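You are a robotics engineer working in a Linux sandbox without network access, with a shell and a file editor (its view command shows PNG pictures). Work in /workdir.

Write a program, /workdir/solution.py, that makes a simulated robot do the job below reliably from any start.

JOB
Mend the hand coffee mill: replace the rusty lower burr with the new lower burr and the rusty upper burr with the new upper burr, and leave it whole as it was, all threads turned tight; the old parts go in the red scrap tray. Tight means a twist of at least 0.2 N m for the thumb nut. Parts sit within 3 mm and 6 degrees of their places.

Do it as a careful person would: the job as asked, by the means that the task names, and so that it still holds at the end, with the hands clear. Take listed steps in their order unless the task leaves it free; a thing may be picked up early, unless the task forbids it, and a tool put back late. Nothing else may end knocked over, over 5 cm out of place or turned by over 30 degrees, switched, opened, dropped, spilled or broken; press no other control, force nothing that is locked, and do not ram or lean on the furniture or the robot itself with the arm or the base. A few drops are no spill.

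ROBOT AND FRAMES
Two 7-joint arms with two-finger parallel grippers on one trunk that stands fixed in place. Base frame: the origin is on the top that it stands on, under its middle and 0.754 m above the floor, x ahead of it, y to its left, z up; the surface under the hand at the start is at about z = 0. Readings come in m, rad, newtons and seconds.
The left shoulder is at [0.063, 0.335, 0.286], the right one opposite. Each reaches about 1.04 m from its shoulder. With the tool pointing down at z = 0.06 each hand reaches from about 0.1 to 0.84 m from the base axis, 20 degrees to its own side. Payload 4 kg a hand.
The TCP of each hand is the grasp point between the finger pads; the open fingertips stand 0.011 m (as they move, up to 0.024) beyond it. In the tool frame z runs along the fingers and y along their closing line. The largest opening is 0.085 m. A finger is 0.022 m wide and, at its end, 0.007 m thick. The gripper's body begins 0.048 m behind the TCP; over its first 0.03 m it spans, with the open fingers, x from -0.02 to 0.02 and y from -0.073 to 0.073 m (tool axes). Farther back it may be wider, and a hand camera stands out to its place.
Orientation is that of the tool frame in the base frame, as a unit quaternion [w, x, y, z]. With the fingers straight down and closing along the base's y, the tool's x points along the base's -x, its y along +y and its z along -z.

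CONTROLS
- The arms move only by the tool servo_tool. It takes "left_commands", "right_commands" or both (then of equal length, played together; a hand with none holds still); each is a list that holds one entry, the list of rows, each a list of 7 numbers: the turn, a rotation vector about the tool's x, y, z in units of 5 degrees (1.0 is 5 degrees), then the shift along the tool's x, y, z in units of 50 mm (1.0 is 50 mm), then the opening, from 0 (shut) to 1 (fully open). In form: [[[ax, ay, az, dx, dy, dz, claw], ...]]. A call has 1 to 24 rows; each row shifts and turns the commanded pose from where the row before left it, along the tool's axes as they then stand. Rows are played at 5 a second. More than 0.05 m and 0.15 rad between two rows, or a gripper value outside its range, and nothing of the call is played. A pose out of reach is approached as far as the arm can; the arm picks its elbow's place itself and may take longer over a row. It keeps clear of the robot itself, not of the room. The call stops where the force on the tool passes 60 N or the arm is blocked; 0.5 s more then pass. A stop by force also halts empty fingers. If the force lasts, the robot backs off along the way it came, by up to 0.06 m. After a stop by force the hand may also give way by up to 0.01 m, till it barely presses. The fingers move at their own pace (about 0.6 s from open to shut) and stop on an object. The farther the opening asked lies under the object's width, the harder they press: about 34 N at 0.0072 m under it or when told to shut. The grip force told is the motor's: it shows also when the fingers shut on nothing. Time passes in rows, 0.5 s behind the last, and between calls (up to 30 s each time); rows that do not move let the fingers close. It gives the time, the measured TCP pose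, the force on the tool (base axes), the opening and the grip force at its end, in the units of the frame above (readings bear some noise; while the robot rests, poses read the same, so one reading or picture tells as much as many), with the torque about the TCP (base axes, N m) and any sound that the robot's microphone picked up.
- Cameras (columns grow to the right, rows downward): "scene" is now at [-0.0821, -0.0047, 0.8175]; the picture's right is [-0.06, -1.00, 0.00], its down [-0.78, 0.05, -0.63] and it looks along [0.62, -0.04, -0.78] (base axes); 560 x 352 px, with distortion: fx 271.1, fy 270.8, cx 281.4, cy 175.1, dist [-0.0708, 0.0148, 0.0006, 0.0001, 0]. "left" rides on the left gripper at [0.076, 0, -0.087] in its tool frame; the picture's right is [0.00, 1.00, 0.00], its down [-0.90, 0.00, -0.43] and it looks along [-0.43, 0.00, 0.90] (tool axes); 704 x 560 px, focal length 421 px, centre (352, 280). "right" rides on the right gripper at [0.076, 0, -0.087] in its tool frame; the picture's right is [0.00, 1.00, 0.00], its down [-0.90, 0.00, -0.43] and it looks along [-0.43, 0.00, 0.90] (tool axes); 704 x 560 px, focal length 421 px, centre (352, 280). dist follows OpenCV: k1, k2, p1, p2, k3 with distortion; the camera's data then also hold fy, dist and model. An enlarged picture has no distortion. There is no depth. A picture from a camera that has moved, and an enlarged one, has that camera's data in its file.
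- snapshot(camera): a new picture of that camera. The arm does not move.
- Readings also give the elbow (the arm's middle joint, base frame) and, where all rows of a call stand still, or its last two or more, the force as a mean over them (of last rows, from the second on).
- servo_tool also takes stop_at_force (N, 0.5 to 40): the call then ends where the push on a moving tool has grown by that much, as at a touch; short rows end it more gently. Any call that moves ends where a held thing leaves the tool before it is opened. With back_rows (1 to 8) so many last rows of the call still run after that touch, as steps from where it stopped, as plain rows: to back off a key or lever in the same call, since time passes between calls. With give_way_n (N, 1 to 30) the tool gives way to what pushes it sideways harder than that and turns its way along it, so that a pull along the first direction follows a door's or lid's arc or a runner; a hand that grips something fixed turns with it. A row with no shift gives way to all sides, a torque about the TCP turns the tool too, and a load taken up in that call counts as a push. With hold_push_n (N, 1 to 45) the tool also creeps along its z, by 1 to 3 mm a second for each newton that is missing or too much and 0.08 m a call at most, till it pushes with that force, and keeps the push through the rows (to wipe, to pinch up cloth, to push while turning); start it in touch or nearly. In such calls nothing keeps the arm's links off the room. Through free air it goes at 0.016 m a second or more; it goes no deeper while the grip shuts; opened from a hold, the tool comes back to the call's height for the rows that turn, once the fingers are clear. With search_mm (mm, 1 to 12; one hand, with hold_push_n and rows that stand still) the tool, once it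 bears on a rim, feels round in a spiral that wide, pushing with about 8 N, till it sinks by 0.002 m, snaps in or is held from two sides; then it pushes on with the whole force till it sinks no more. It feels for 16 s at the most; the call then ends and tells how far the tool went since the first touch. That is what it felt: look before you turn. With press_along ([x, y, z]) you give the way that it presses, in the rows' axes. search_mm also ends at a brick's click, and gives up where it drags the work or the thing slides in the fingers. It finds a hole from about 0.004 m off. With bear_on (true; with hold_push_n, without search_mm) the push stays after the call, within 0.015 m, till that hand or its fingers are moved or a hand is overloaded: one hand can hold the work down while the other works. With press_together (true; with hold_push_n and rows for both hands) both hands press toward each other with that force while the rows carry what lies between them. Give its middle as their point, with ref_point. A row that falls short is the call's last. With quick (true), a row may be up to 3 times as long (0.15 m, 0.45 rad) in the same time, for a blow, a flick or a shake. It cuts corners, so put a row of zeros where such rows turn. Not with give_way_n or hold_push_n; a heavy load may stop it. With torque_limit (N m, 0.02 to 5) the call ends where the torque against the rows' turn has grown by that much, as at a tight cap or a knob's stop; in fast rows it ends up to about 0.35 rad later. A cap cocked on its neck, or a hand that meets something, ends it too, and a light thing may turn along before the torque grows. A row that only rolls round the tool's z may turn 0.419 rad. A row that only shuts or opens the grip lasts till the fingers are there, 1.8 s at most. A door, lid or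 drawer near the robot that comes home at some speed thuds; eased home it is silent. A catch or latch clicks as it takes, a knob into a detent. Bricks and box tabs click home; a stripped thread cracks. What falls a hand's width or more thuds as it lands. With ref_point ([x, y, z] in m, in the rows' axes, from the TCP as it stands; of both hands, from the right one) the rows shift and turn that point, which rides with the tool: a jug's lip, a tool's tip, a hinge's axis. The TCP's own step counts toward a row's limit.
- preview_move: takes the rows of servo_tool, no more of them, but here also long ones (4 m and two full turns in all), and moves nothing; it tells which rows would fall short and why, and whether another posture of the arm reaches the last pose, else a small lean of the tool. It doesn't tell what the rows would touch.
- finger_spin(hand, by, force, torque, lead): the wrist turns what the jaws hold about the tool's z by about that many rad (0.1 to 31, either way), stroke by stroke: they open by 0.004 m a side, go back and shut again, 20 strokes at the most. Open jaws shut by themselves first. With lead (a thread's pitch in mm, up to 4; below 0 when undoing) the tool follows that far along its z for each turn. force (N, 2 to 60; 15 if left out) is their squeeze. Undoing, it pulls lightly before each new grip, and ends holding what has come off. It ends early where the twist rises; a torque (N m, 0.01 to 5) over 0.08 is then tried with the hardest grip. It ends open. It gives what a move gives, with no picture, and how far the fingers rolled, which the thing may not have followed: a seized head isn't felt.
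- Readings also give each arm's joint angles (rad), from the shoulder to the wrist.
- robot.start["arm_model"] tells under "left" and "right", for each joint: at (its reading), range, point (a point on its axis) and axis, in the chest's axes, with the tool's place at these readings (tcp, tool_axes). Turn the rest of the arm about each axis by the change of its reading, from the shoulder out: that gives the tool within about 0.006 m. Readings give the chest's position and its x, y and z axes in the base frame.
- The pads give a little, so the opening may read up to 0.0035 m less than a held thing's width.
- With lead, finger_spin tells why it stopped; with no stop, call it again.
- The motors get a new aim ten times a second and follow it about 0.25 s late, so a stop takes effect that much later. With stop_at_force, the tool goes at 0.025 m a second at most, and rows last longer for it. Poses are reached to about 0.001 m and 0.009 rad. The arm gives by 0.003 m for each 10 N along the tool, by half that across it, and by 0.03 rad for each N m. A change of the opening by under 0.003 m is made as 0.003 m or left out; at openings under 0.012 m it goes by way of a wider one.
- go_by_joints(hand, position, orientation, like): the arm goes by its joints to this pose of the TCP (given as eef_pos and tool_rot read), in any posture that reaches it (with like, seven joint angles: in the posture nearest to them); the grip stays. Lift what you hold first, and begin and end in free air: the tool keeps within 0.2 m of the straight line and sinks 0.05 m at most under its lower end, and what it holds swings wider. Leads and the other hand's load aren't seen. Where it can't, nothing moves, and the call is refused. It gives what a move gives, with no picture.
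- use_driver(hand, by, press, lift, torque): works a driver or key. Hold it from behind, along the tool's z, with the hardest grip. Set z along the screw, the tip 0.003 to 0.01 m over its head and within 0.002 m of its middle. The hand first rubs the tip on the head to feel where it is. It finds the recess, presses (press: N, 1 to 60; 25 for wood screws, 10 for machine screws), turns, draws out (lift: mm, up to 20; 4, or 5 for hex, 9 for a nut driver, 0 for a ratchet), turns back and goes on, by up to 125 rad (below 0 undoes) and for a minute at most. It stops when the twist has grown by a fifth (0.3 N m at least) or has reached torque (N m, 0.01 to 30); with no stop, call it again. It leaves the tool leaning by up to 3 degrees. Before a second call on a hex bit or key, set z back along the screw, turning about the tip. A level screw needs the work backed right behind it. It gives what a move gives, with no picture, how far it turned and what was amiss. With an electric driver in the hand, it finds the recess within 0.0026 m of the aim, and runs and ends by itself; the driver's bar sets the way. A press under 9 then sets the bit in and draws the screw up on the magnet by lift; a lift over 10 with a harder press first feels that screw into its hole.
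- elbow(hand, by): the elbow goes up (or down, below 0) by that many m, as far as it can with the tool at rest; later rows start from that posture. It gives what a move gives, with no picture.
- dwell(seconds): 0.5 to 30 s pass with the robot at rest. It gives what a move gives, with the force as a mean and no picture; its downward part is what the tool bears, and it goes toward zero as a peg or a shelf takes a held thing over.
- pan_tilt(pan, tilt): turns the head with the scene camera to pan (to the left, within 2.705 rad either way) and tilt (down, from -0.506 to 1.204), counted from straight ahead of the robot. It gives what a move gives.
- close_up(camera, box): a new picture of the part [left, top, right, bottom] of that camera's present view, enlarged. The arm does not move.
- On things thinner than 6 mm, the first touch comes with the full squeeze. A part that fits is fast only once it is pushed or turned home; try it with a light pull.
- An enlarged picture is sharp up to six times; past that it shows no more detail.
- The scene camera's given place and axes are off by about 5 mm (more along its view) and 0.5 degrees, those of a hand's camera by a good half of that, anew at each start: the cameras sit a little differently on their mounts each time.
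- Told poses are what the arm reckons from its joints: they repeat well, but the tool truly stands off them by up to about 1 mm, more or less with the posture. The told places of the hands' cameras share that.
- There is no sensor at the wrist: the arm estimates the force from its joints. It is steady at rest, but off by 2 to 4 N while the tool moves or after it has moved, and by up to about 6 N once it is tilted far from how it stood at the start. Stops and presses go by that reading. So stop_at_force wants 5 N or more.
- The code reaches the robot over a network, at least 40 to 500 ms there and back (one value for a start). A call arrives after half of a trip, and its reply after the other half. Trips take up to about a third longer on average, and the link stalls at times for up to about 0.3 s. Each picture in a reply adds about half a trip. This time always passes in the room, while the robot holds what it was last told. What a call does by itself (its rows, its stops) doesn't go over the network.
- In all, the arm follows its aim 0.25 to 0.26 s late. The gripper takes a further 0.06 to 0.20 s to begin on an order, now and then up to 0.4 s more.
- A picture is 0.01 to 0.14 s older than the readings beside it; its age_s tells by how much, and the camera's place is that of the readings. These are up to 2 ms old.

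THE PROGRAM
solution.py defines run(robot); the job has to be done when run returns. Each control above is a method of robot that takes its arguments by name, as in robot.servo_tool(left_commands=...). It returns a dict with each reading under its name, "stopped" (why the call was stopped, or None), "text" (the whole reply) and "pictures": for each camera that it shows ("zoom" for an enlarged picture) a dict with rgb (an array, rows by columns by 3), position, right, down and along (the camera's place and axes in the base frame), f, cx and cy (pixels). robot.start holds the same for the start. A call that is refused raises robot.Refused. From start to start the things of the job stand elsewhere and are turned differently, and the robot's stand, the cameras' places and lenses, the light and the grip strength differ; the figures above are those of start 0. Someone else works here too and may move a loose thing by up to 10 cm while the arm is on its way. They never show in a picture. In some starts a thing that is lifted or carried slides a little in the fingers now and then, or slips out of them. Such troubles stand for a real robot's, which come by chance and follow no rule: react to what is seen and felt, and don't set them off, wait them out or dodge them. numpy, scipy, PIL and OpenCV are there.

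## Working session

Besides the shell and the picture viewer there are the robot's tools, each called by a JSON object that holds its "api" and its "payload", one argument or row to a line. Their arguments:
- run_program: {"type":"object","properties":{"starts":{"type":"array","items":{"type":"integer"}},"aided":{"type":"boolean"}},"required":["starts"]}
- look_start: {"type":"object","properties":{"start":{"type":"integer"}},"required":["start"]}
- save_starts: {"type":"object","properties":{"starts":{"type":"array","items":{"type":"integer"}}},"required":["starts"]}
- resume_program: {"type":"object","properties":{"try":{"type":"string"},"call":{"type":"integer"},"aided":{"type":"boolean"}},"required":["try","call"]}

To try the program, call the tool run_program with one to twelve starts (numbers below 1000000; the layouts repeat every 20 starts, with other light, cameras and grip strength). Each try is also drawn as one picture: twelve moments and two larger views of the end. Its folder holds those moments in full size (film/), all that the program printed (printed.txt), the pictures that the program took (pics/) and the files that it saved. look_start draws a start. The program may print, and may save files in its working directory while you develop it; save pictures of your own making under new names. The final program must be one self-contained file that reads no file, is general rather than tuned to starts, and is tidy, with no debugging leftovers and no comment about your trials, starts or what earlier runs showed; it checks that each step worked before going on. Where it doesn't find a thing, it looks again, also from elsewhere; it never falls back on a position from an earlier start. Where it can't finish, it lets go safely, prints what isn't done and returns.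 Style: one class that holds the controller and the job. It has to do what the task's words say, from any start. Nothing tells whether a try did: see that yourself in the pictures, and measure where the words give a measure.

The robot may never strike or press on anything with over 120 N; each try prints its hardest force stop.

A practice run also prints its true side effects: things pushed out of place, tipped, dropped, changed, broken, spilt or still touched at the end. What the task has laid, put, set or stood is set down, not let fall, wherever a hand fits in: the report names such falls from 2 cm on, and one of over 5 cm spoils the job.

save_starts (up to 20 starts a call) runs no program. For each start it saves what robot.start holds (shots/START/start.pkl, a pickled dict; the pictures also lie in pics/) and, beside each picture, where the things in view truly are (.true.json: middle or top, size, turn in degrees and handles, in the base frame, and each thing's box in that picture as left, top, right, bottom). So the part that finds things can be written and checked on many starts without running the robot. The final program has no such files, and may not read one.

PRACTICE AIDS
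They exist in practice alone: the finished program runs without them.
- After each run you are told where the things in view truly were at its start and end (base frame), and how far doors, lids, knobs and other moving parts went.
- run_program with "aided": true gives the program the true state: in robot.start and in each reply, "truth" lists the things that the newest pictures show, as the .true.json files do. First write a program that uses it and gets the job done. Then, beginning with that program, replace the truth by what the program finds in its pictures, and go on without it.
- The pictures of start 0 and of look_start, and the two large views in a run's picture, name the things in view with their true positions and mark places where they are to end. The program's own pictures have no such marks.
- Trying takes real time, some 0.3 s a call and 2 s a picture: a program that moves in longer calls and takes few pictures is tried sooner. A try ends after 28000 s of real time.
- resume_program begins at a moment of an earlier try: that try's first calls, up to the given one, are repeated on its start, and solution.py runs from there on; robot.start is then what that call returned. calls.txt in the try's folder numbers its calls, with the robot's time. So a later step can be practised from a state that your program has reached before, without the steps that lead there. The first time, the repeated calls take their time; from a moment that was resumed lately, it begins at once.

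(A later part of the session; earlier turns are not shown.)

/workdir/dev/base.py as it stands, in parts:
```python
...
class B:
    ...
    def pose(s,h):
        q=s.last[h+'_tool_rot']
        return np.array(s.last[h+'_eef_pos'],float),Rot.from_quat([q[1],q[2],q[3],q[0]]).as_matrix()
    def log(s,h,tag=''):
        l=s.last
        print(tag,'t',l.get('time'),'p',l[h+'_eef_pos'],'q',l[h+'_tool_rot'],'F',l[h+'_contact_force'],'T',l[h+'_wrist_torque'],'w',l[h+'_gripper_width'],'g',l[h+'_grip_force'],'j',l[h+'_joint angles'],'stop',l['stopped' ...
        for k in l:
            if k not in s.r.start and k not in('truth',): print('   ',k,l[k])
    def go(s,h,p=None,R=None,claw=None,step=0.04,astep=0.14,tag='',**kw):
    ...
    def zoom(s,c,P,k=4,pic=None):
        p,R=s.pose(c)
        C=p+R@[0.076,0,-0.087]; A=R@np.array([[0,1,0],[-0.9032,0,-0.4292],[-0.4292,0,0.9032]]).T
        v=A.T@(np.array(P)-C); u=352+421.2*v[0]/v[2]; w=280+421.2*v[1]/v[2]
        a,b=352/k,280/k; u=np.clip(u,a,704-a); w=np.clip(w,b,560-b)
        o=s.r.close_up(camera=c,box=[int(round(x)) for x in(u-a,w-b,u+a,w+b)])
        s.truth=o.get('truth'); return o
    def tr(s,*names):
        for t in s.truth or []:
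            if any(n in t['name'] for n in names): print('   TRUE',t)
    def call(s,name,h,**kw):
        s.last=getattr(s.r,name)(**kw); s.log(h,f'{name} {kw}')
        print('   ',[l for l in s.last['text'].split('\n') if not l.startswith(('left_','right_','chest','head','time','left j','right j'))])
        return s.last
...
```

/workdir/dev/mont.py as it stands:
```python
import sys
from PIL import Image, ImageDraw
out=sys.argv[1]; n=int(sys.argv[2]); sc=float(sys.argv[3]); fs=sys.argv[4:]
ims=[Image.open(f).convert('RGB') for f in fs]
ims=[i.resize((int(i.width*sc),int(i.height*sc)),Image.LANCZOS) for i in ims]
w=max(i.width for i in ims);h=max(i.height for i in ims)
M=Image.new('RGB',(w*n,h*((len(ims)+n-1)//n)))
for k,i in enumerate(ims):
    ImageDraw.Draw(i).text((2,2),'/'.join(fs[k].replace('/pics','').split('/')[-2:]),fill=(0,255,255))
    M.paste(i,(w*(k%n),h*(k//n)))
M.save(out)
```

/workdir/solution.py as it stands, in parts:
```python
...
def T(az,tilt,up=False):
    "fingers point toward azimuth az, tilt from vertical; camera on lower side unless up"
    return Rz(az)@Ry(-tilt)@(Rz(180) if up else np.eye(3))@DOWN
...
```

View /tmp/a.png

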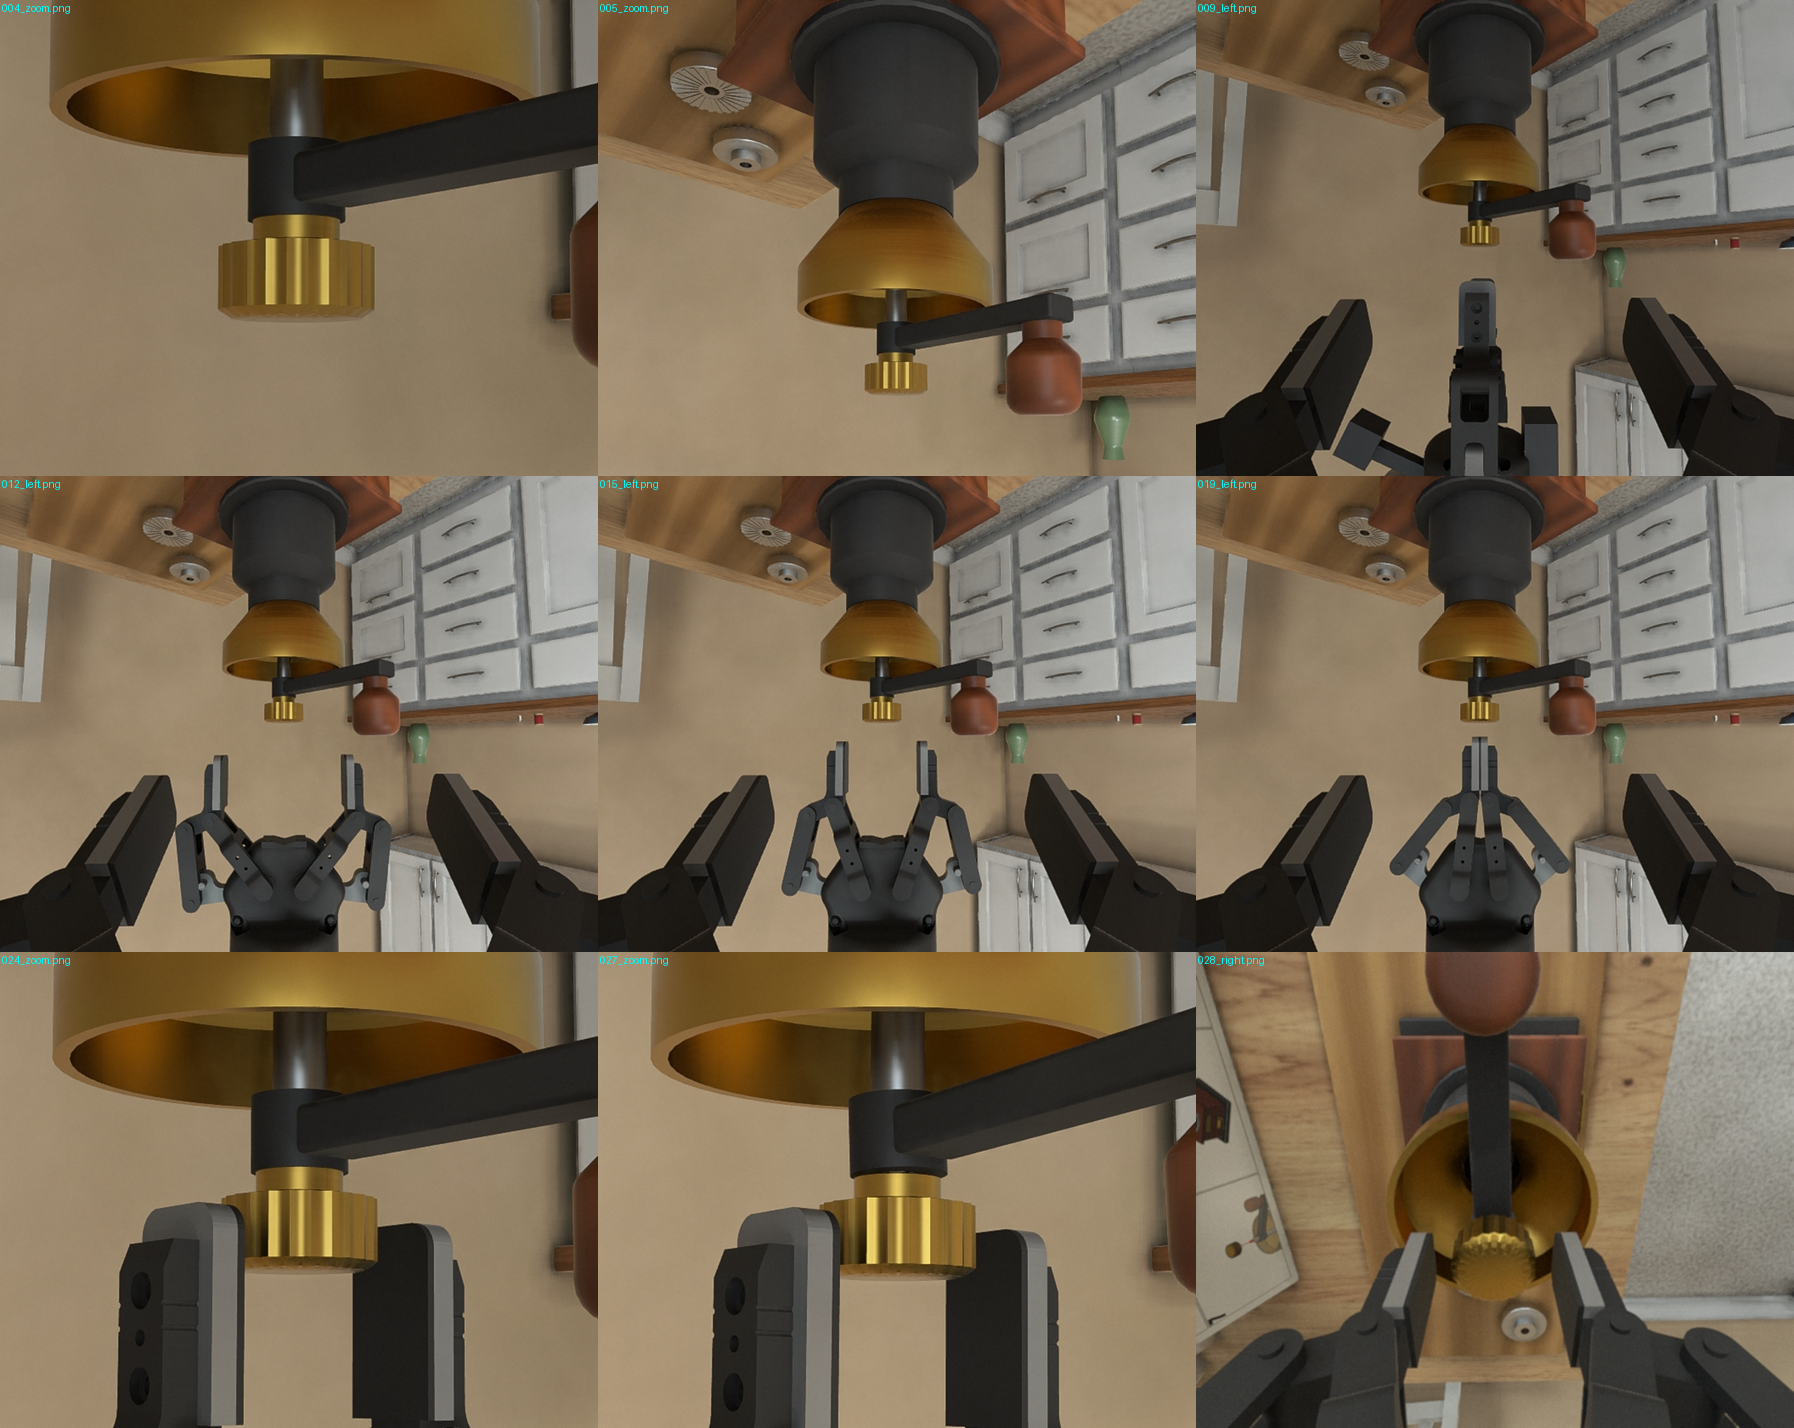

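```bash
cd /workdir; sed -i "s/if k not in s.r.start and k not in('truth',): print/if k not in s.r.start and k not in('truth',) and 'allow' not in k and 'mean' not in k: print/" dev/base.py
cat dev/base.py > solution.py; cat >> solution.py <<'E'
def run(robot):
    b=B(robot); h='right'; L='left'
    M=np.array([0.505,0.02,0])
    for i in range(3):
        o=b.call('finger_spin',h,hand=h,by=-25,lead=-1.0,force=20)
        b.zoom(L,M+[0,0,0.24],4); b.tr('nut','crank','base')
        if o['right_grip_force']>5: break
    b.claw[h]=0.0
    p,R=b.pose(h)
    b.go(h,p+[0,0,0.015],stop_at_force=10)
    b.zoom(L,M+[0,0,0.25],4); b.tr('nut','crank','base')
    b.go(h,p+[0,0,0.04])
    def raw(d,rv=(0,0,0),n=1):
        b.last=robot.servo_tool(right_commands=[[[*[x/5/n for x in rv],*[x/50/n for x in d],0.0]]*n])
        print(d,rv,b.last['time'],b.last['right_eef_pos'],b.last['right_tool_rot'],b.last['right_contact_force'])
    for i in range(8): raw((0.25,0,0))
    for i in range(8): raw((-0.25,0,0))
    for i in range(6): raw((0,0.5,0))
    for i in range(6): raw((0,-0.5,0))
    for i in range(4):
        raw((0,0,-20),n=2); raw((0,0,20),n=2)
    for i in range(3):
        raw((20,0,0),n=2); raw((0,20,0),n=2);raw((-20,-20,0),n=2)
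E
```

```text
(no output)
```

{"api": "resume_program", "payload": {
  "try": "003_start0",
  "call": 22,
  "aided": true
}}

```text
start 0: the program ran to its end; ended at 360 s after 54 calls; force stops 0; side effects: none; picture: runs/004_start0/film.png
truly, at the start (base frame, m): new lower burr middle [0.486, -0.175, 0.019], turned 176.0 degrees; new upper burr middle [0.545, -0.25, 0.023], turned 90.0 degrees; burr housing middle [0.505, 0.02, 0.139], turned 90.0 degrees; bean hopper middle [0.505, 0.02, 0.191], turned 90.0 degrees; mill crank middle [0.505, 0.064, 0.246], turned 90.0 degrees; thumb nut middle [0.505, 0.02, 0.247], turned 90.0 degrees; rusty upper burr middle [0.505, 0.02, 0.14], turned 90.0 degrees; mill scrap top [0.545, 0.275, 0.016], turned 90.0 degrees; coffee mill leaflet middle [0.175, 0.02, 0.133], turned 90.0 degrees; coffee mill base middle [0.508, 0.02, 0.131], turned 90.0 degrees
truly, at the end (base frame, m): new lower burr middle [0.486, -0.175, 0.019], turned 176.0 degrees; new upper burr middle [0.545, -0.25, 0.023], turned 90.0 degrees; burr housing middle [0.506, 0.019, 0.139], turned 91.0 degrees; bean hopper middle [0.506, 0.019, 0.191], turned 91.0 degrees; mill crank middle [0.498, 0.064, 0.244], turned 99.0 degrees; thumb nut middle [0.514, 0.006, 0.192], turned 28.0 degrees; rusty upper burr middle [0.505, 0.02, 0.14], turned 90.0 degrees; mill scrap top [0.545, 0.275, 0.016], turned 90.0 degrees; coffee mill base middle [0.508, 0.02, 0.131], turned 90.0 degrees; oak work board middle [0.48, 0.02, 0.006], turned 90.0 degrees; red scrap tray middle [0.545, 0.275, 0.025], turned 90.0 degrees; coffee mill leaflet middle [0.175, 0.02, 0.133], turned 90.0 degrees
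-0.3, 0.9]
(0, 0.5, 0) (0, 0, 0) 328.2 [0.5033, 0.0243, 0.3197] [0.0, -0.357, 0.934, -0.004] [0.6, -1.4, 0.5]
(0, 0.5, 0) (0, 0, 0) 329.3 [0.5034, 0.0242, 0.3197] [0.0, -0.357, 0.934, -0.004] [0.7, -1.4, 0.4]
(0, -0.5, 0) (0, 0, 0) 330.5 [0.5034, 0.0242, 0.3197] [0.0, -0.357, 0.934, -0.004] [0.6, -1.4, 0.4]
(0, -0.5, 0) (0, 0, 0) 331.6 [0.5034, 0.0242, 0.3197] [0.0, -0.357, 0.934, -0.004] [0.7, -1.4, 0.5]
(0, -0.5, 0) (0, 0, 0) 332.8 [0.5046, 0.0227, 0.3197] [0.0, -0.357, 0.934, -0.004] [0.8, 0.0, -0.3]
(0, -0.5, 0) (0, 0, 0) 333.9 [0.5045, 0.0228, 0.3197] [0.0, -0.357, 0.934, -0.004] [0.8, 0.0, -0.3]
(0, -0.5, 0) (0, 0, 0) 335.1 [0.5045, 0.0228, 0.3197] [0.0, -0.357, 0.934, -0.004] [0.8, 0.0, -0.4]
(0, -0.5, 0) (0, 0, 0) 336.2 [0.5056, 0.0217, 0.3198] [0.0, -0.357, 0.934, -0.004] [-0.5, 1.1, -0.1]
(0, 0, -20) (0, 0, 0) 337.6 [0.5046, 0.0221, 0.3397] [0.0, -0.357, 0.934, -0.004] [0.6, 1.3, -0.2]
(0, 0, 20) (0, 0, 0) 339.0 [0.5048, 0.022, 0.3194] [0.0, -0.357, 0.934, -0.004] [0.0, -0.1, 1.6]
(0, 0, -20) (0, 0, 0) 340.3 [0.5046, 0.0221, 0.34] [0.0, -0.357, 0.934, -0.004] [1.0, -0.1, -0.8]
(0, 0, 20) (0, 0, 0) 341.7 [0.5052, 0.0223, 0.3197] [0.0, -0.356, 0.935, -0.004] [0.9, 0.5, 0.7]
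(0, 0, -20) (0, 0, 0) 343.1 [0.5046, 0.0223, 0.3397] [0.0, -0.357, 0.934, -0.004] [1.4, 0.7, -1.1]
(0, 0, 20) (0, 0, 0) 344.4 [0.5051, 0.0219, 0.3196] [0.0, -0.357, 0.934, -0.004] [0.9, 0.4, 0.7]
(0, 0, -20) (0, 0, 0) 345.8 [0.5052, 0.0228, 0.3403] [0.0, -0.357, 0.934, -0.004] [-0.6, 0.0, -0.7]
(0, 0, 20) (0, 0, 0) 347.2 [0.5051, 0.0223, 0.3199] [0.0, -0.357, 0.934, -0.004] [-0.4, -0.8, 0.5]
(20, 0, 0) (0, 0, 0) 348.5 [0.4902, 0.0092, 0.32] [0.001, -0.357, 0.934, -0.003] [0.5, 0.9, 0.1]
(0, 20, 0) (0, 0, 0) 349.9 [0.4767, 0.0236, 0.3195] [0.0, -0.357, 0.934, -0.005] [0.3, 0.1, -0.7]
(-20, -20, 0) (0, 0, 0) 351.3 [0.5055, 0.0216, 0.3189] [-0.001, -0.357, 0.934, -0.004] [-1.5, 0.8, 0.2]
(20, 0, 0) (0, 0, 0) 352.6 [0.4898, 0.0086, 0.32] [0.001, -0.357, 0.934, -0.004] [1.2, 1.1, 0.3]
(0, 20, 0) (0, 0, 0) 354.0 [0.4774, 0.0235, 0.3197] [0.001, -0.357, 0.934, -0.004] [1.2, 0.2, 1.1]
(-20, -20, 0) (0, 0, 0) 355.4 [0.5054, 0.0227, 0.3198] [-0.001, -0.357, 0.934, -0.003] [-0.4, 0.1, -0.4]
(20, 0, 0) (0, 0, 0) 356.7 [0.4906, 0.0091, 0.3203] [0.001, -0.357, 0.934, -0.003] [1.1, 1.4, -0.3]
(0, 20, 0) (0, 0, 0) 358.1 [0.4767, 0.0234, 0.3198] [0.001, -0.357, 0.934, -0.004] [1.0, 0.2, -0.6]
(-20, -20, 0) (0, 0, 0) 359.4 [0.5056, 0.0222, 0.3191] [-0.001, -0.357, 0.934, -0.004] [-0.5, 0.1, 0.9]
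```

```bash
cd /workdir/runs/004_start0; head -60 printed.txt | cut -c1-260; cd pics; ls *.png; python3 /workdir/dev/mont.py /tmp/a.png 2 0.7 $(ls *.png | grep zoom|tail -4)
```

```text
finger_spin {'hand': 'right', 'by': -25, 'lead': -1.0, 'force': 20} t 149.6 p [0.5043, 0.0205, 0.2725] q [0.004, -0.26, 0.966, 0.001] F [-0.9, 0.2, -0.3] T [-0.15, -0.25, -0.07] w 0.0416 g 0.0 j [0.349, 0.74, -0.719, 1.04, 0.464, 1.499, 2.712] stop None
    fingers rolled -14.661
    strokes 6
    ['fingers rolled: -14.661', 'strokes: 6']
   TRUE {'name': 'mill crank', 'centre': [0.503, 0.064, 0.244], 'size': [0.105, 0.026, 0.044], 'yaw': 93.0, 'tilt': 3, 'foot_top_z': [0.219, 0.269]}
   TRUE {'name': 'thumb nut', 'centre': [0.505, 0.02, 0.251], 'size': [0.028, 0.028, 0.018], 'yaw': -150.0, 'tilt': 0, 'foot_top_z': [0.242, 0.26]}
   TRUE {'name': 'coffee mill base', 'centre': [0.508, 0.02, 0.131], 'size': [0.15, 0.155, 0.238], 'yaw': 90.0, 'tilt': 0, 'foot_top_z': [0.012, 0.25]}
finger_spin {'hand': 'right', 'by': -25, 'lead': -1.0, 'force': 20} t 230.1 p [0.5039, 0.0207, 0.2759] q [0.004, 0.824, 0.567, 0.003] F [-0.1, -0.8, -1.0] T [0.13, -0.11, 0.03] w 0.0416 g 0.1 j [0.571, 0.654, -0.211, 1.042, 0.14, 1.452, 0.452] stop it turns to
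    fingers rolled -9.599
    strokes 7
    ['fingers rolled: -9.599', 'strokes: 7', 'stopped: it turns too hard, or the strokes slip, at about 0.54 N m']
   TRUE {'name': 'mill crank', 'centre': [0.501, 0.064, 0.244], 'size': [0.105, 0.026, 0.044], 'yaw': 95.0, 'tilt': 3, 'foot_top_z': [0.219, 0.269]}
   TRUE {'name': 'thumb nut', 'centre': [0.505, 0.02, 0.252], 'size': [0.028, 0.028, 0.018], 'yaw': 39.0, 'tilt': 0, 'foot_top_z': [0.243, 0.261]}
   TRUE {'name': 'coffee mill base', 'centre': [0.508, 0.02, 0.131], 'size': [0.15, 0.155, 0.238], 'yaw': 90.0, 'tilt': 0, 'foot_top_z': [0.012, 0.25]}
finger_spin {'hand': 'right', 'by': -25, 'lead': -1.0, 'force': 20} t 300.1 p [0.5062, 0.0226, 0.2798] q [0.0, -0.357, 0.934, -0.004] F [0.9, 0.1, -0.8] T [-0.03, 0.02, -0.11] w 0.0416 g 0.1 j [0.34, 0.77, -0.798, 0.993, 0.529, 1.559, 2.889] stop None
    fingers rolled -12.06
    strokes 6
    ['fingers rolled: -12.06', 'strokes: 6']
   TRUE {'name': 'mill crank', 'centre': [0.498, 0.064, 0.244], 'size': [0.105, 0.026, 0.044], 'yaw': 98.0, 'tilt': 3, 'foot_top_z': [0.219, 0.269]}
   TRUE {'name': 'thumb nut', 'centre': [0.505, 0.02, 0.252], 'size': [0.028, 0.028, 0.018], 'yaw': 41.0, 'tilt': 0, 'foot_top_z': [0.243, 0.261]}
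   TRUE {'name': 'coffee mill base', 'centre': [0.508, 0.02, 0.131], 'size': [0.15, 0.155, 0.238], 'yaw': 90.0, 'tilt': 0, 'foot_top_z': [0.012, 0.25]}
go  [0.5062 0.0226 0.2948] t 302.4 p [0.5065, 0.0225, 0.2949] q [0.0, -0.357, 0.934, -0.004] F [-0.4, 0.0, -2.0] T [-0.13, -0.08, -0.03] w 0.0281 g 33.6 j [0.349, 0.764, -0.798, 0.949, 0.525, 1.6, 2.899] stop None
   TRUE {'name': 'mill crank', 'centre': [0.498, 0.064, 0.244], 'size': [0.105, 0.026, 0.044], 'yaw': 99.0, 'tilt': 3, 'foot_top_z': [0.219, 0.269]}
   TRUE {'name': 'thumb nut', 'centre': [0.505, 0.02, 0.265], 'size': [0.028, 0.028, 0.018], 'yaw': 41.0, 'tilt': 0, 'foot_top_z': [0.256, 0.275]}
   TRUE {'name': 'coffee mill base', 'centre': [0.508, 0.02, 0.131], 'size': [0.15, 0.155, 0.238], 'yaw': 90.0, 'tilt': 0, 'foot_top_z': [0.012, 0.25]}
go  [0.5062 0.0226 0.3198] t 304.2 p [0.5055, 0.022, 0.3196] q [0.0, -0.357, 0.934, -0.004] F [0.6, 1.0, -2.3] T [-0.17, 0.07, -0.05] w 0.0281 g 33.6 j [0.368, 0.756, -0.798, 0.876, 0.522, 1.674, 2.916] stop None
(0.25, 0, 0) (0, 0, 0) 305.4 [0.5055, 0.0223, 0.3196] [0.0, -0.357, 0.934, -0.004] [0.4, 1.0, -2.0]
(0.25, 0, 0) (0, 0, 0) 306.5 [0.5055, 0.0223, 0.3196] [0.0, -0.357, 0.934, -0.004] [0.5, 1.1, -2.0]
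(0.25, 0, 0) (0, 0, 0) 307.7 [0.5055, 0.0223, 0.3196] [0.0, -0.357, 0.934, -0.004] [0.5, 1.0, -2.0]
(0.25, 0, 0) (0, 0, 0) 308.8 [0.5055, 0.0223, 0.3196] [0.0, -0.357, 0.934, -0.004] [0.4, 1.1, -2.0]
(0.25, 0, 0) (0, 0, 0) 310.0 [0.5055, 0.0223, 0.3196] [0.0, -0.357, 0.934, -0.004] [0.5, 1.0, -2.0]
(0.25, 0, 0) (0, 0, 0) 311.1 [0.5055, 0.0223, 0.3196] [0.0, -0.357, 0.934, -0.004] [0.5, 1.0, -2.0]
(0.25, 0, 0) (0, 0, 0) 312.3 [0.5055, 0.0223, 0.3196] [0.0, -0.357, 0.934, -0.004] [0.5, 1.0, -2.0]
(0.25, 0, 0) (0, 0, 0) 313.4 [0.5047, 0.0216, 0.3205] [0.001, -0.356, 0.935, -0.003] [0.1, 1.0, 0.4]
(-0.25, 0, 0) (0, 0, 0) 314.6 [0.5046, 0.0218, 0.3199] [0.0, -0.357, 0.934, -0.004] [0.1, 1.1, -0.6]
(-0.25, 0, 0) (0, 0, 0) 315.8 [0.5046, 0.0218, 0.32] [0.0, -0.357, 0.934, -0.004] [0.1, 1.2, -0.6]
(-0.25, 0, 0) (0, 0, 0) 316.9 [0.5055, 0.0216, 0.3195] [0.0, -0.357, 0.934, -0.004] [0.0, 0.3, -0.3]
(-0.25, 0, 0) (0, 0, 0) 318.1 [0.5051, 0.0218, 0.3199] [0.0, -0.357, 0.934, -0.004] [0.5, 0.7, -0.5]
(-0.25, 0, 0) (0, 0, 0) 319.2 [0.5051, 0.0218, 0.3198] [0.0, -0.357, 0.934, -0.004] [0.6, 0.8, -0.4]
(-0.25, 0, 0) (0, 0, 0) 320.4 [0.5049, 0.0227, 0.3196] [0.0, -0.357, 0.934, -0.004] [-0.7, -0.3, 0.1]
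(-0.25, 0, 0) (0, 0, 0) 321.5 [0.5051, 0.0222, 0.3199] [0.0, -0.357, 0.934, -0.004] [-0.3, -0.6, 1.5]
(-0.25, 0, 0) (0, 0, 0) 322.4 [0.5054, 0.0223, 0.32] [0.0, -0.357, 0.934, -0.004] [-0.2, -0.6, 1.3]
(0, 0.5, 0) (0, 0, 0) 323.5 [0.5054, 0.0223, 0.32] [0.0, -0.357, 0.934, -0.004] [-0.3, -0.7, 1.3]
(0, 0.5, 0) (0, 0, 0) 324.7 [0.5042, 0.0235, 0.3198] [0.0, -0.357, 0.934, -0.004] [0.5, -0.3, 0.9]
(0, 0.5, 0) (0, 0, 0) 325.9 [0.5043, 0.0234, 0.3199] [0.0, -0.357, 0.934, -0.004] [0.5, -0.3, 1.0]
(0, 0.5, 0) (0, 0, 0) 327.0 [0.5043, 0.0234, 0.3198] [0.0, -0.357, 0.934, -0.004] [0.5, -0.3, 0.9]
(0, 0.5, 0) (0, 0, 0) 328.2 [0.5033, 0.0243, 0.3197] [0.0, -0.357, 0.934, -0.004] [0.6, -1.4, 0.5]
(0, 0.5, 0) (0, 0, 0) 329.3 [0.5034, 0.0242, 0.3197] [0.0, -0.357, 0.934, -0.004] [0.7, -1.4, 0.4]
(0, -0.5, 0) (0, 0, 0) 330.5 [0.5034, 0.0242, 0.3197] [0.0, -0.357, 0.934, -0.004] [0.6, -1.4, 0.4]
(0, -0.5, 0) (0, 0, 0) 331.6 [0.5034, 0.0242, 0.3197] [0.0, -0.357, 0.934, -0.004] [0.7, -1.4, 0.5]
(0, -0.5, 0) (0, 0, 0) 332.8 [0.5046, 0.0227, 0.3197] [0.0, -0.357, 0.934, -0.004] [0.8, 0.0, -0.3]
(0, -0.5, 0) (0, 0, 0) 333.9 [0.5045, 0.0228, 0.3197] [0.0, -0.357, 0.934, -0.004] [0.8, 0.0, -0.3]
(0, -0.5, 0) (0, 0, 0) 335.1 [0.5045, 0.0228, 0.3197] [0.0, -0.357, 0.934, -0.004] [0.8, 0.0, -0.4]
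(0, -0.5, 0) (0, 0, 0) 336.2 [0.5056, 0.0217, 0.3198] [0.0, -0.357, 0.934, -0.004] [-0.5, 1.1, -0.1]
(0, 0, -20) (0, 0, 0) 337.6 [0.5046, 0.0221, 0.3397] [0.0, -0.357, 0.934, -0.004] [0.6, 1.3, -0.2]
(0, 0, 20) (0, 0, 0) 339.0 [0.5048, 0.022, 0.3194] [0.0, -0.357, 0.934, -0.004] [0.0, -0.1, 1.6]
(0, 0, -20) (0, 0, 0) 340.3 [0.5046, 0.0221, 0.34] [0.0, -0.357, 0.934, -0.004] [1.0, -0.1, -0.8]
(0, 0, 20) (0, 0, 0) 341.7 [0.5052, 0.0223, 0.3197] [0.0, -0.356, 0.935, -0.004] [0.9, 0.5, 0.7]
(0, 0, -20) (0, 0, 0) 343.1 [0.5046, 0.0223, 0.3397] [0.0, -0.357, 0.934, -0.004] [1.4, 0.7, -1.1]
(0, 0, 20) (0, 0, 0) 344.4 [0.5051, 0.0219, 0.3196] [0.0, -0.357, 0.934, -0.004] [0.9, 0.4, 0.7]
029_right.png
032_zoom.png
035_zoom.png
038_zoom.png
040_zoom.png
```

View /tmp/a.png

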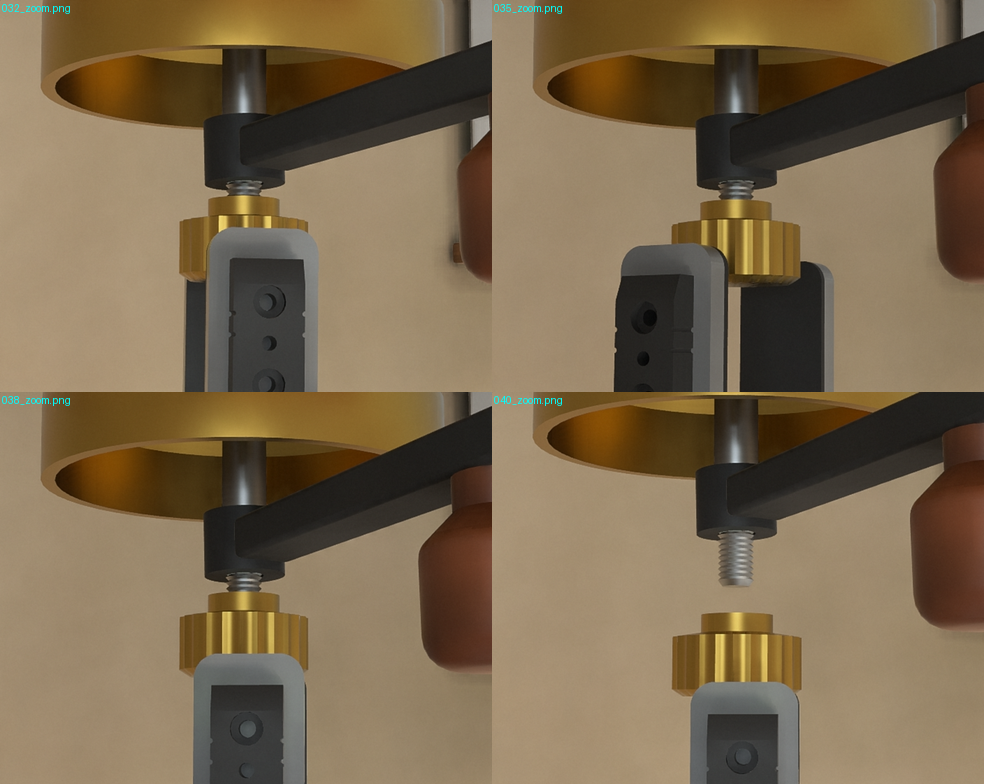

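```bash
cd /workdir; cat > dev/rect.py <<'E'
import json,numpy as np,cv2
def load(f):
    c=json.load(open(f+'.json')); c={k:(np.array(v) if isinstance(v,list) else v) for k,v in c.items()}
    c['rgb']=cv2.imread(f+'.png')[:,:,::-1].copy(); return c
def proj(c,P):
    d=P-c['position']; z=d@c['along']
    return np.stack([c['cx']+c['f']*(d@c['right'])/z,c['cy']+c['f']*(d@c['down'])/z],-1)
def rect(c,O,u0,u1,z0,z1,s=6,U=None,V=None,gam=0.6,g=10):
    O=np.array(O,float)
    if U is None:
        d=O-c['position']; U=np.array([d[1],-d[0],0]); U/=np.linalg.norm(U)
    V=np.array([0,0,1.]) if V is None else np.array(V); U=np.array(U)
    u=np.arange(u0,u1,1/s); z=np.arange(z1,z0,-1/s)
    P=O+u[None,:,None]*U/1000+z[:,None,None]*V/1000
    m=(proj(c,P)-0.5).astype(np.float32)
    im=cv2.remap(c['rgb'],m[...,0],m[...,1],cv2.INTER_CUBIC)
    im=(255*(im/255)**gam).astype(np.uint8)[:,:,::-1].copy(); ov=im.copy()
    for a in range(int(np.ceil(u0/g)*g),u1,g):
        x=int((a-u0)*s); cv2.line(ov,(x,0),(x,9999),(255,255,0),1); cv2.putText(im,str(a),(x+1,10),0,0.35,(0,0,255))
    for a in range(int(np.ceil(z0/g)*g),z1,g):
        y=int((z1-a)*s); cv2.line(ov,(0,y),(9999,y),(255,255,0),1); cv2.putText(im,str(a),(0,y-1),0,0.35,(0,0,255))
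    return cv2.addWeighted(im,0.75,ov,0.25,0)
def hcat(ims):
    h=max(i.shape[0] for i in ims); return np.hstack([np.pad(i,((0,h-i.shape[0]),(0,4),(0,0))) for i in ims])
E
cat > /tmp/m.py <<'E'
import sys; sys.path.insert(0,'/workdir/dev')
from rect import *
p='/workdir/runs/003_start0/pics/'
a=rect(load(p+'009_left'),[0.505,0.0198,0.2903],-60,110,-30,120,5)
b=rect(load(p+'015_left'),[0.5055,0.0194,0.2899],-80,80,-30,120,5)
c=rect(load(p+'005_zoom'),[0.505,0.02,0],-55,55,95,265,5)
d=rect(load(p+'005_zoom'),[0.499,0.02,0],-20,105,210,275,8,U=[0,1,0])
e=rect(load('/workdir/runs/002_start0/pics/019_right'),[0.505,0.02,0.235],-20,105,-20,20,8,U=[0,1,0],V=[1,0,0])
r1=hcat([a,b]); r2=hcat([c,np.vstack([d,e])])
w=max(r1.shape[1],r2.shape[1])
cv2.imwrite('/tmp/a.png',np.vstack([np.pad(r,((0,0),(0,w-r.shape[1]),(0,0))) for r in (r1,r2)]))
E
python3 /tmp/m.py
```

```text
(no output)
```

View /tmp/a.png

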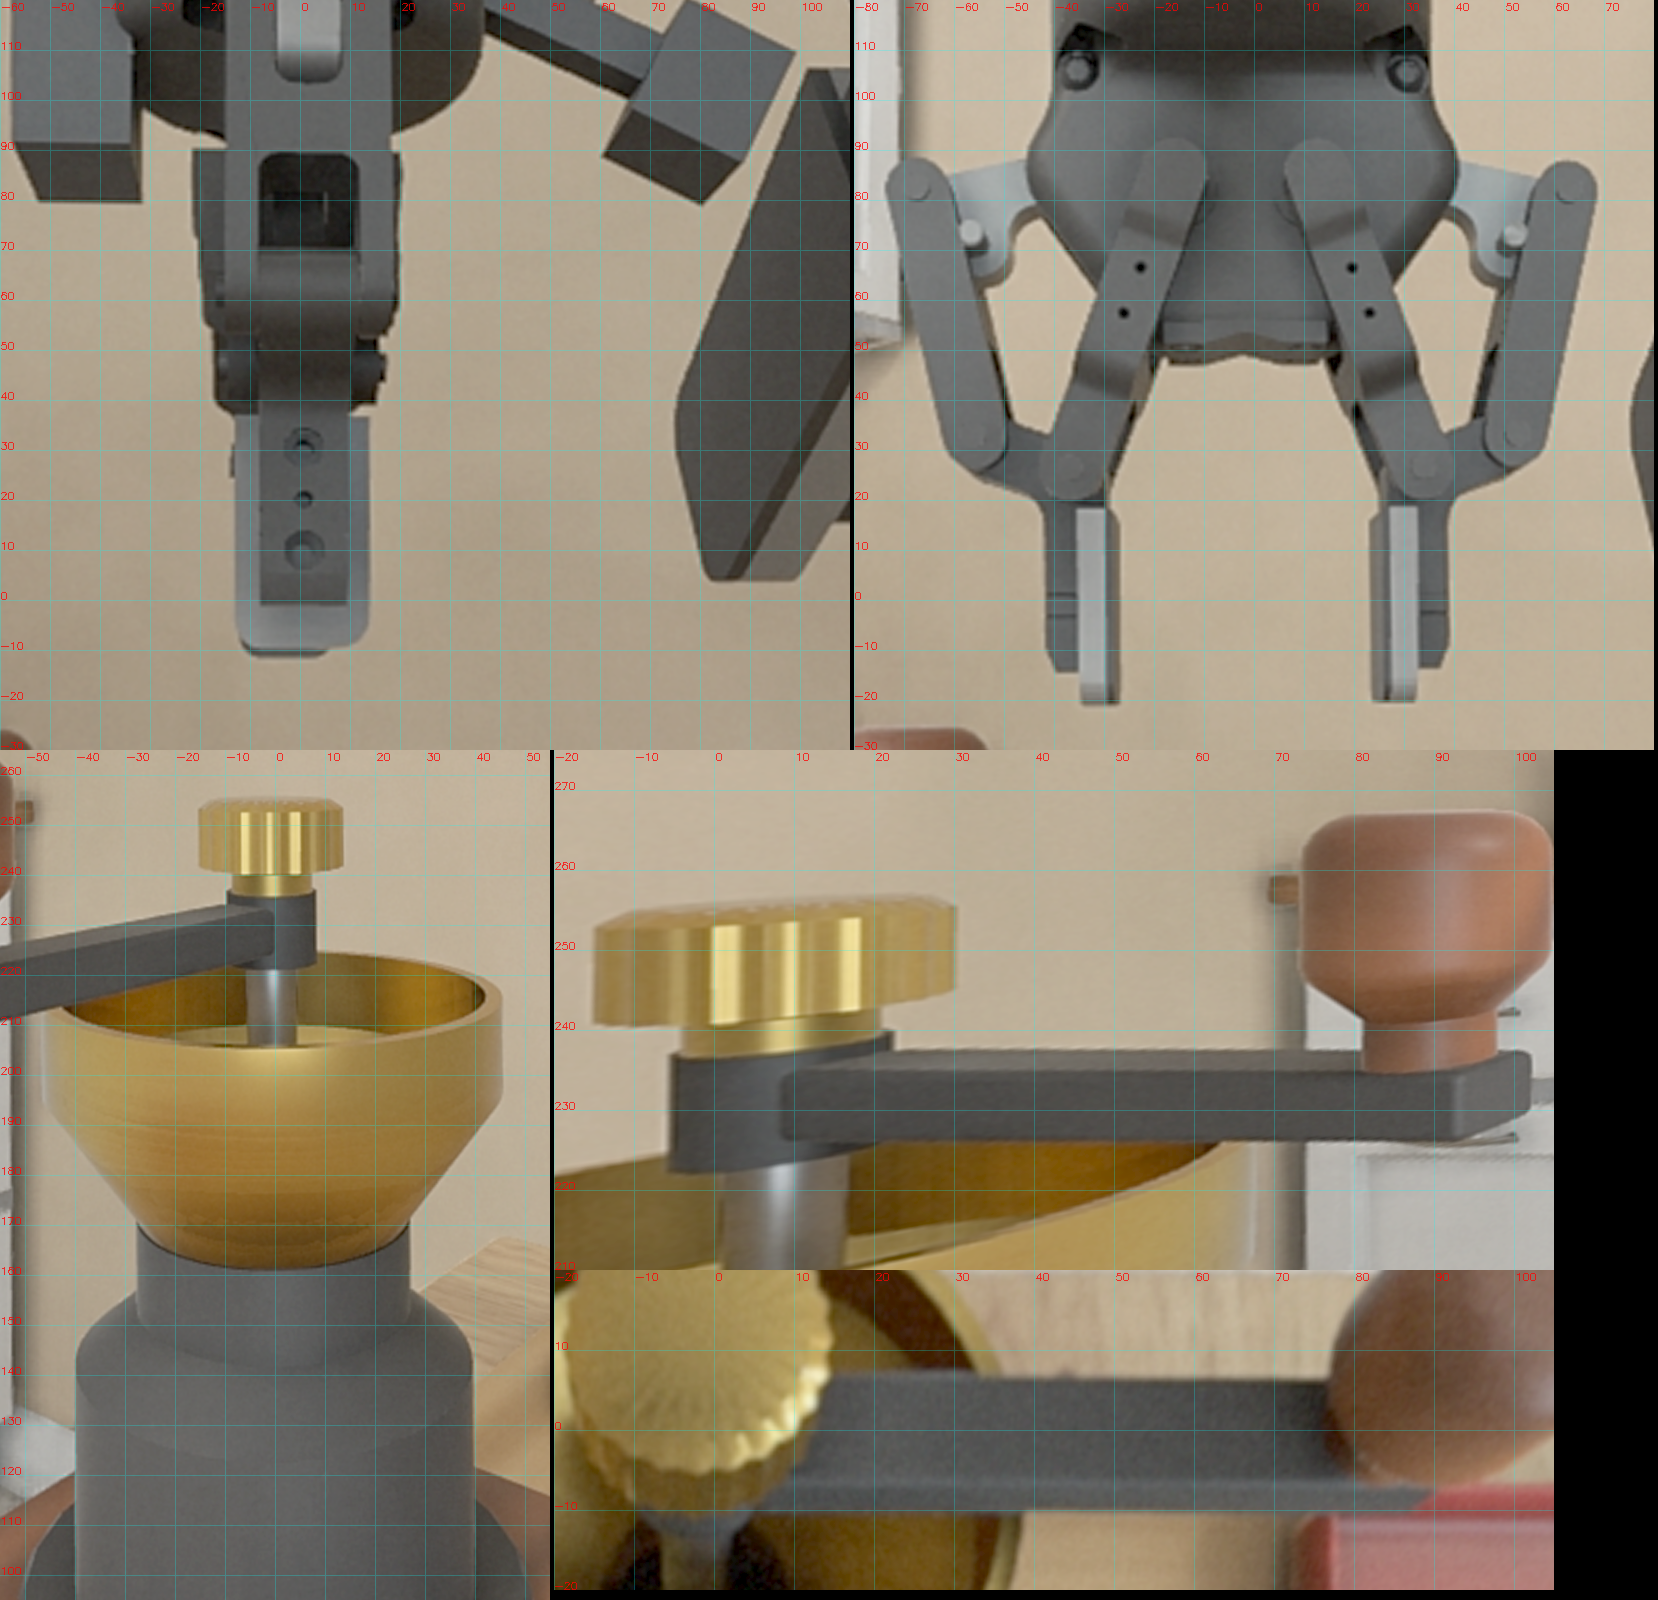

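```bash
cd /workdir; cat > dev/base.py <<'E'
import numpy as np, time
from scipy.spatial.transform import Rotation as Rot
def Rz(a): return Rot.from_rotvec([0,0,np.radians(a)]).as_matrix()
def Ry(a): return Rot.from_rotvec([0,np.radians(a),0]).as_matrix()
def O(h,t): return Rz(h)@Ry(-t)@np.diag([1.,-1,-1])
Z=np.array([0,0,1.])
CAM=np.array([0.076,0,-0.087]); AX=np.array([[0,1,0],[-0.9032,0,-0.4292],[-0.4292,0,0.9032]]).T
def camat(P,h,t,d):
    R=O(h,t); return np.array(P)-d*R@AX[:,2]-R@CAM,R
class B:
    def __init__(s,robot):
        s.r=robot; s.last=robot.start; H=('left','right')
        s.claw={h:(min(1,s.last[h+'_gripper_width']/0.085) if s.last[h+'_grip_force']<1 else 0.) for h in H}
        s.cmd={h:s.pose(h) for h in H}; s.k={h:1 for h in H}; s.t0=time.time(); s.truth=None
    def pose(s,h):
        q=s.last[h+'_tool_rot']
        return np.array(s.last[h+'_eef_pos'],float),Rot.from_quat([q[1],q[2],q[3],q[0]]).as_matrix()
    def log(s,h,tag=''):
        l=s.last; p,R=s.pose(h)
        print(h[0],tag,'t',l.get('time'),'rt',int(time.time()-s.t0),'p',l[h+'_eef_pos'],'e',np.round(1000*(p-s.cmd[h][0]),1),np.round(Rot.from_matrix(R@s.cmd[h][1].T).as_rotvec(degrees=True),1),'F',l[h+'_contact_force'],'T',l[h+'_wrist_torque'],'w',l[h+'_gripper_width'],'g',l[h+'_grip_force'],'j',np.round(l[h+'_joint angles'],1).tolist(),[x for x in l['text'].split('\n') if not x.startswith(('left_','right_','chest','head','time','left j','right j'))])
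    def go(s,h,p=None,R=None,w=None,step=0.04,astep=0.14,roll=0,still=0,tag='',sync=False,**kw):
        p0,R0=s.cmd[h]
        p=p0 if p is None else np.array(p,float); R=R0 if R is None else R
        if w is not None: s.claw[h]=min(1,w/0.085)
        rv=Rot.from_matrix(R0.T@R).as_rotvec()
        if roll: rv=np.array([0,0,np.radians(roll)]); R=R0@Rz(roll)
        n=int(max(1,np.ceil(np.linalg.norm(p-p0)/step),np.ceil(np.linalg.norm(rv)/astep)))
        rows=[];Rc=R0
        for i in range(n):
            d=Rc.T@(p-p0)/n
            rows.append([*(np.degrees(rv/n)/5),*(d/0.05),s.claw[h]])
            Rc=Rc@Rot.from_rotvec(rv/n).as_matrix()
        rows+=[[0]*6+[s.claw[h]]]*still
        for i in range(0,len(rows),24):
            s.last=s.r.servo_tool(**{h+'_commands':[np.round(rows[i:i+24],6).tolist()]},**kw)
            if s.last['stopped']: break
        s.cmd[h]=(p,R); s.log(h,f'go {tag}')
        if s.last['stopped'] or sync or 'hold_push_n' in kw or 'give_way_n' in kw: s.cmd[h]=s.pose(h)
        return s.last
    def by(s,h,d,**kw): return s.go(h,s.cmd[h][0]+d,**kw)
    def snap(s,c):
        o=s.r.snapshot(camera=c); s.truth=o.get('truth'); return o
    def zoom(s,c,P,k=4):
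        p,R=s.pose(c)
        v=(R@AX).T@(np.array(P)-p-R@CAM); u=352+421.2*v[0]/v[2]; w=280+421.2*v[1]/v[2]
        a,b=352/k,280/k; u=np.clip(u,a,704-a); w=np.clip(w,b,560-b)
        o=s.r.close_up(camera=c,box=[int(round(x)) for x in(u-a,w-b,u+a,w+b)])
        s.truth=o.get('truth'); return o
    def tr(s,*names):
        for t in s.truth or []:
            if any(n in t['name'] for n in names): print('   TRUE',t['name'],t.get('centre'),t['yaw'],t.get('tilt'),t.get('foot_top_z'))
    def safe(s,*a,**k):
        o=s.go(*a,**k)
        if o['stopped']: raise RuntimeError(o['stopped'])
G=np.array([-0.006,0,0.0135])
M=np.array([0.505,0.02,0]); NUT=M+[-0.11,-0.11,0.012]; CR=M+[-0.11,-0.28,0.012]; HO=M+[-0.09,0.15,0.012]; HS=M+[-0.09,0.28,0.012]
E
cat dev/base.py > solution.py; cat >> solution.py <<'E'
def run(robot):
    try: job(robot)
    except RuntimeError as e: print('ABORT',e); robot.snapshot(camera='left'); robot.snapshot(camera='right')
def job(robot):
    b=B(robot); h='right'; L='left'
    b.go(L,*camat([0.5,0.22,0],-60,25.4,0.5)); b.snap(L)
    b.go(h,*camat([0.5,-0.22,0],60,25.4,0.5)); b.snap(h)
    b.go(L,*camat([0.45,0.35,0],-60,25.4,0.5))
    b.go(h,*camat(M+0.25*Z,0,25.4,0.2)); b.zoom(h,M+0.25*Z,1.5)
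    b.go(h,M+0.30*Z,O(-110,0),w=0.042)
    b.safe(h,M+0.2655*Z,step=0.01)
    for i in range(7):
        b.go(h,w=0.0,tag='grip')
        b.go(h,roll=-300,astep=0.41,tag='undo')
        z=b.cmd[h][0].copy(); f=b.last['right_contact_force'][2]
        if i>=3:
            o=b.by(h,0.0035*Z,step=0.002,tag='pull')
            if o['right_contact_force'][2]>-4: break
        b.go(h,z+0.001*Z,w=0.042,still=2,tag='open')
        b.go(h,roll=300,astep=0.41,tag='back')
    b.zoom(h,M+0.25*Z,2.5); b.tr('nut','crank','base')
    b.safe(h,M+0.30*Z,stop_at_force=10)
    b.go(h,[*NUT[:2],0.30],O(60,0))
    b.go(h,NUT+0.04*Z); b.zoom(h,NUT+0.025*Z,2.5); b.tr('nut')
    b.go(h,NUT+0.022*Z,step=0.001,stop_at_force=5)
    b.go(h,w=0.05); b.go(h,[*NUT[:2],0.1]); b.zoom(h,NUT,2.5); b.tr('nut')
    b.go(h,[*NUT[:2],0.32],O(-20,0))
    b.go(h,*camat(M+0.238*Z,-90,25.4,0.19)); b.zoom(h,M+0.238*Z,6); b.snap(h); b.tr('crank')
    b.go(h,M+[0,0.021,0.29],O(-90,0),w=0.035)
    b.safe(h,M+[0,0.021,0.2505],step=0.01)
    b.go(h,w=0); b.zoom(h,M+0.238*Z,3); b.tr('crank')
    b.safe(h,M+[0,0.021,0.285],stop_at_force=15); b.zoom(h,M+0.265*Z,3); b.tr('crank')
    b.go(h,CR+[0,0.021,0.28])
    b.go(h,CR+[0,0.021,0.04]); b.zoom(h,CR+0.025*Z,3); b.tr('crank')
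    b.go(h,CR+[0,0.021,0.022],step=0.001,stop_at_force=5)
    b.go(h,w=0.04); b.by(h,0.1*Z)
    b.go(h,*camat(CR+[0,0.04,0],0,25.4,0.22)); b.snap(h); b.tr('crank')
    b.go(h,*camat(M+0.17*Z,70,80,0.28),w=0.085)
    # hopper
    b.go(L,*camat(M+0.25*Z,-90,25.4,0.17)); b.zoom(L,M+0.25*Z,6); b.zoom(L,M+0.25*Z,2)
    d=np.array([-0.0428,0,0])
    b.go(L,M+d+0.29*Z,O(-90,0),w=0.014)
    b.safe(L,M+d+0.229*Z,stop_at_force=10)
    b.go(L,w=0); b.zoom(h,M+0.2*Z,2); b.tr('hopper','housing')
    b.safe(L,M+d+0.25*Z,stop_at_force=25); b.zoom(h,M+0.2*Z,2); b.tr('hopper','housing')
    b.go(L,M+d+0.33*Z); b.snap(L);b.snap(h); b.tr('hopper','housing')
    b.go(L,HO+d+0.32*Z); b.go(L,HO+d+0.075*Z)
    b.go(L,HO+d+0.06*Z,step=0.001,stop_at_force=5)
    b.go(L,w=0.016); b.by(L,0.1*Z); b.snap(L); b.tr('hopper')
    b.by(L,0.15*Z)
    # housing
    R=O(-90,50); g=-R@G
    b.go(L,M+g+0.28*Z,R,w=0.08); b.snap(L); b.zoom(h,M+0.16*Z,2.5)
    b.go(L,M+g+0.19*Z)
    b.safe(L,M+g+0.167*Z,stop_at_force=10)
    b.go(L,w=0); b.snap(L); b.tr('housing')
    b.safe(L,M+g+0.22*Z,stop_at_force=25); b.zoom(h,M+0.17*Z,2); b.tr('housing','burr')
    b.go(L,M+g+0.33*Z); b.snap(L); b.snap(h); b.tr('housing'); b.zoom(h,M+0.13*Z,3.5)
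    b.go(L,HS+g+0.32*Z); b.go(L,HS+g+0.073*Z)
    b.go(L,HS+g+0.058*Z,step=0.001,stop_at_force=5)
    b.go(L,w=0.08); b.by(L,0.07*Z); b.snap(L); b.tr('housing')
    b.by(L,0.15*Z)
    for name,zg,zb,w,yy,dz in(('upper',0.151,0.129,0.045,0.215,0.004),('lower',0.1245,0.116,0.072,0.277,0)):
        g=-R@(G+[0,0,dz])
        b.go(L,M+g+0.28*Z,R,w=w); b.zoom(L,M+0.14*Z,3)
        b.go(L,M+g+(zg+0.02)*Z)
        b.safe(L,M+g+zg*Z,stop_at_force=10)
        b.go(L,w=0); b.snap(L); b.zoom(h,M+0.18*Z,1.5); b.tr('rusty')
        b.safe(L,M+g+(zg+0.26-zb)*Z,stop_at_force=20);  b.zoom(L,M+0.27*Z,2); b.zoom(h,M+0.26*Z,4); b.tr('rusty'); b.zoom(h,M+0.12*Z,3.5); b.tr('rusty')
        P=M+[0.04,yy,0.016+zg-zb]
        b.go(L,[*(P+g)[:2],0.3]); b.go(L,P+g+0.04*Z);  b.go(L,P+g+0.008*Z,stop_at_force=6)
        b.go(L,P+g-0.004*Z,step=0.001,stop_at_force=5)
        b.go(L,w=w-0.008); b.by(L,0.1*Z); b.snap(L); b.tr('rusty','tray'); b.by(L,0.16*Z)
    b.go(L,M+g+0.28*Z,R); b.zoom(L,M+0.2*Z,2.5)
E
```

```text
(no output)
```

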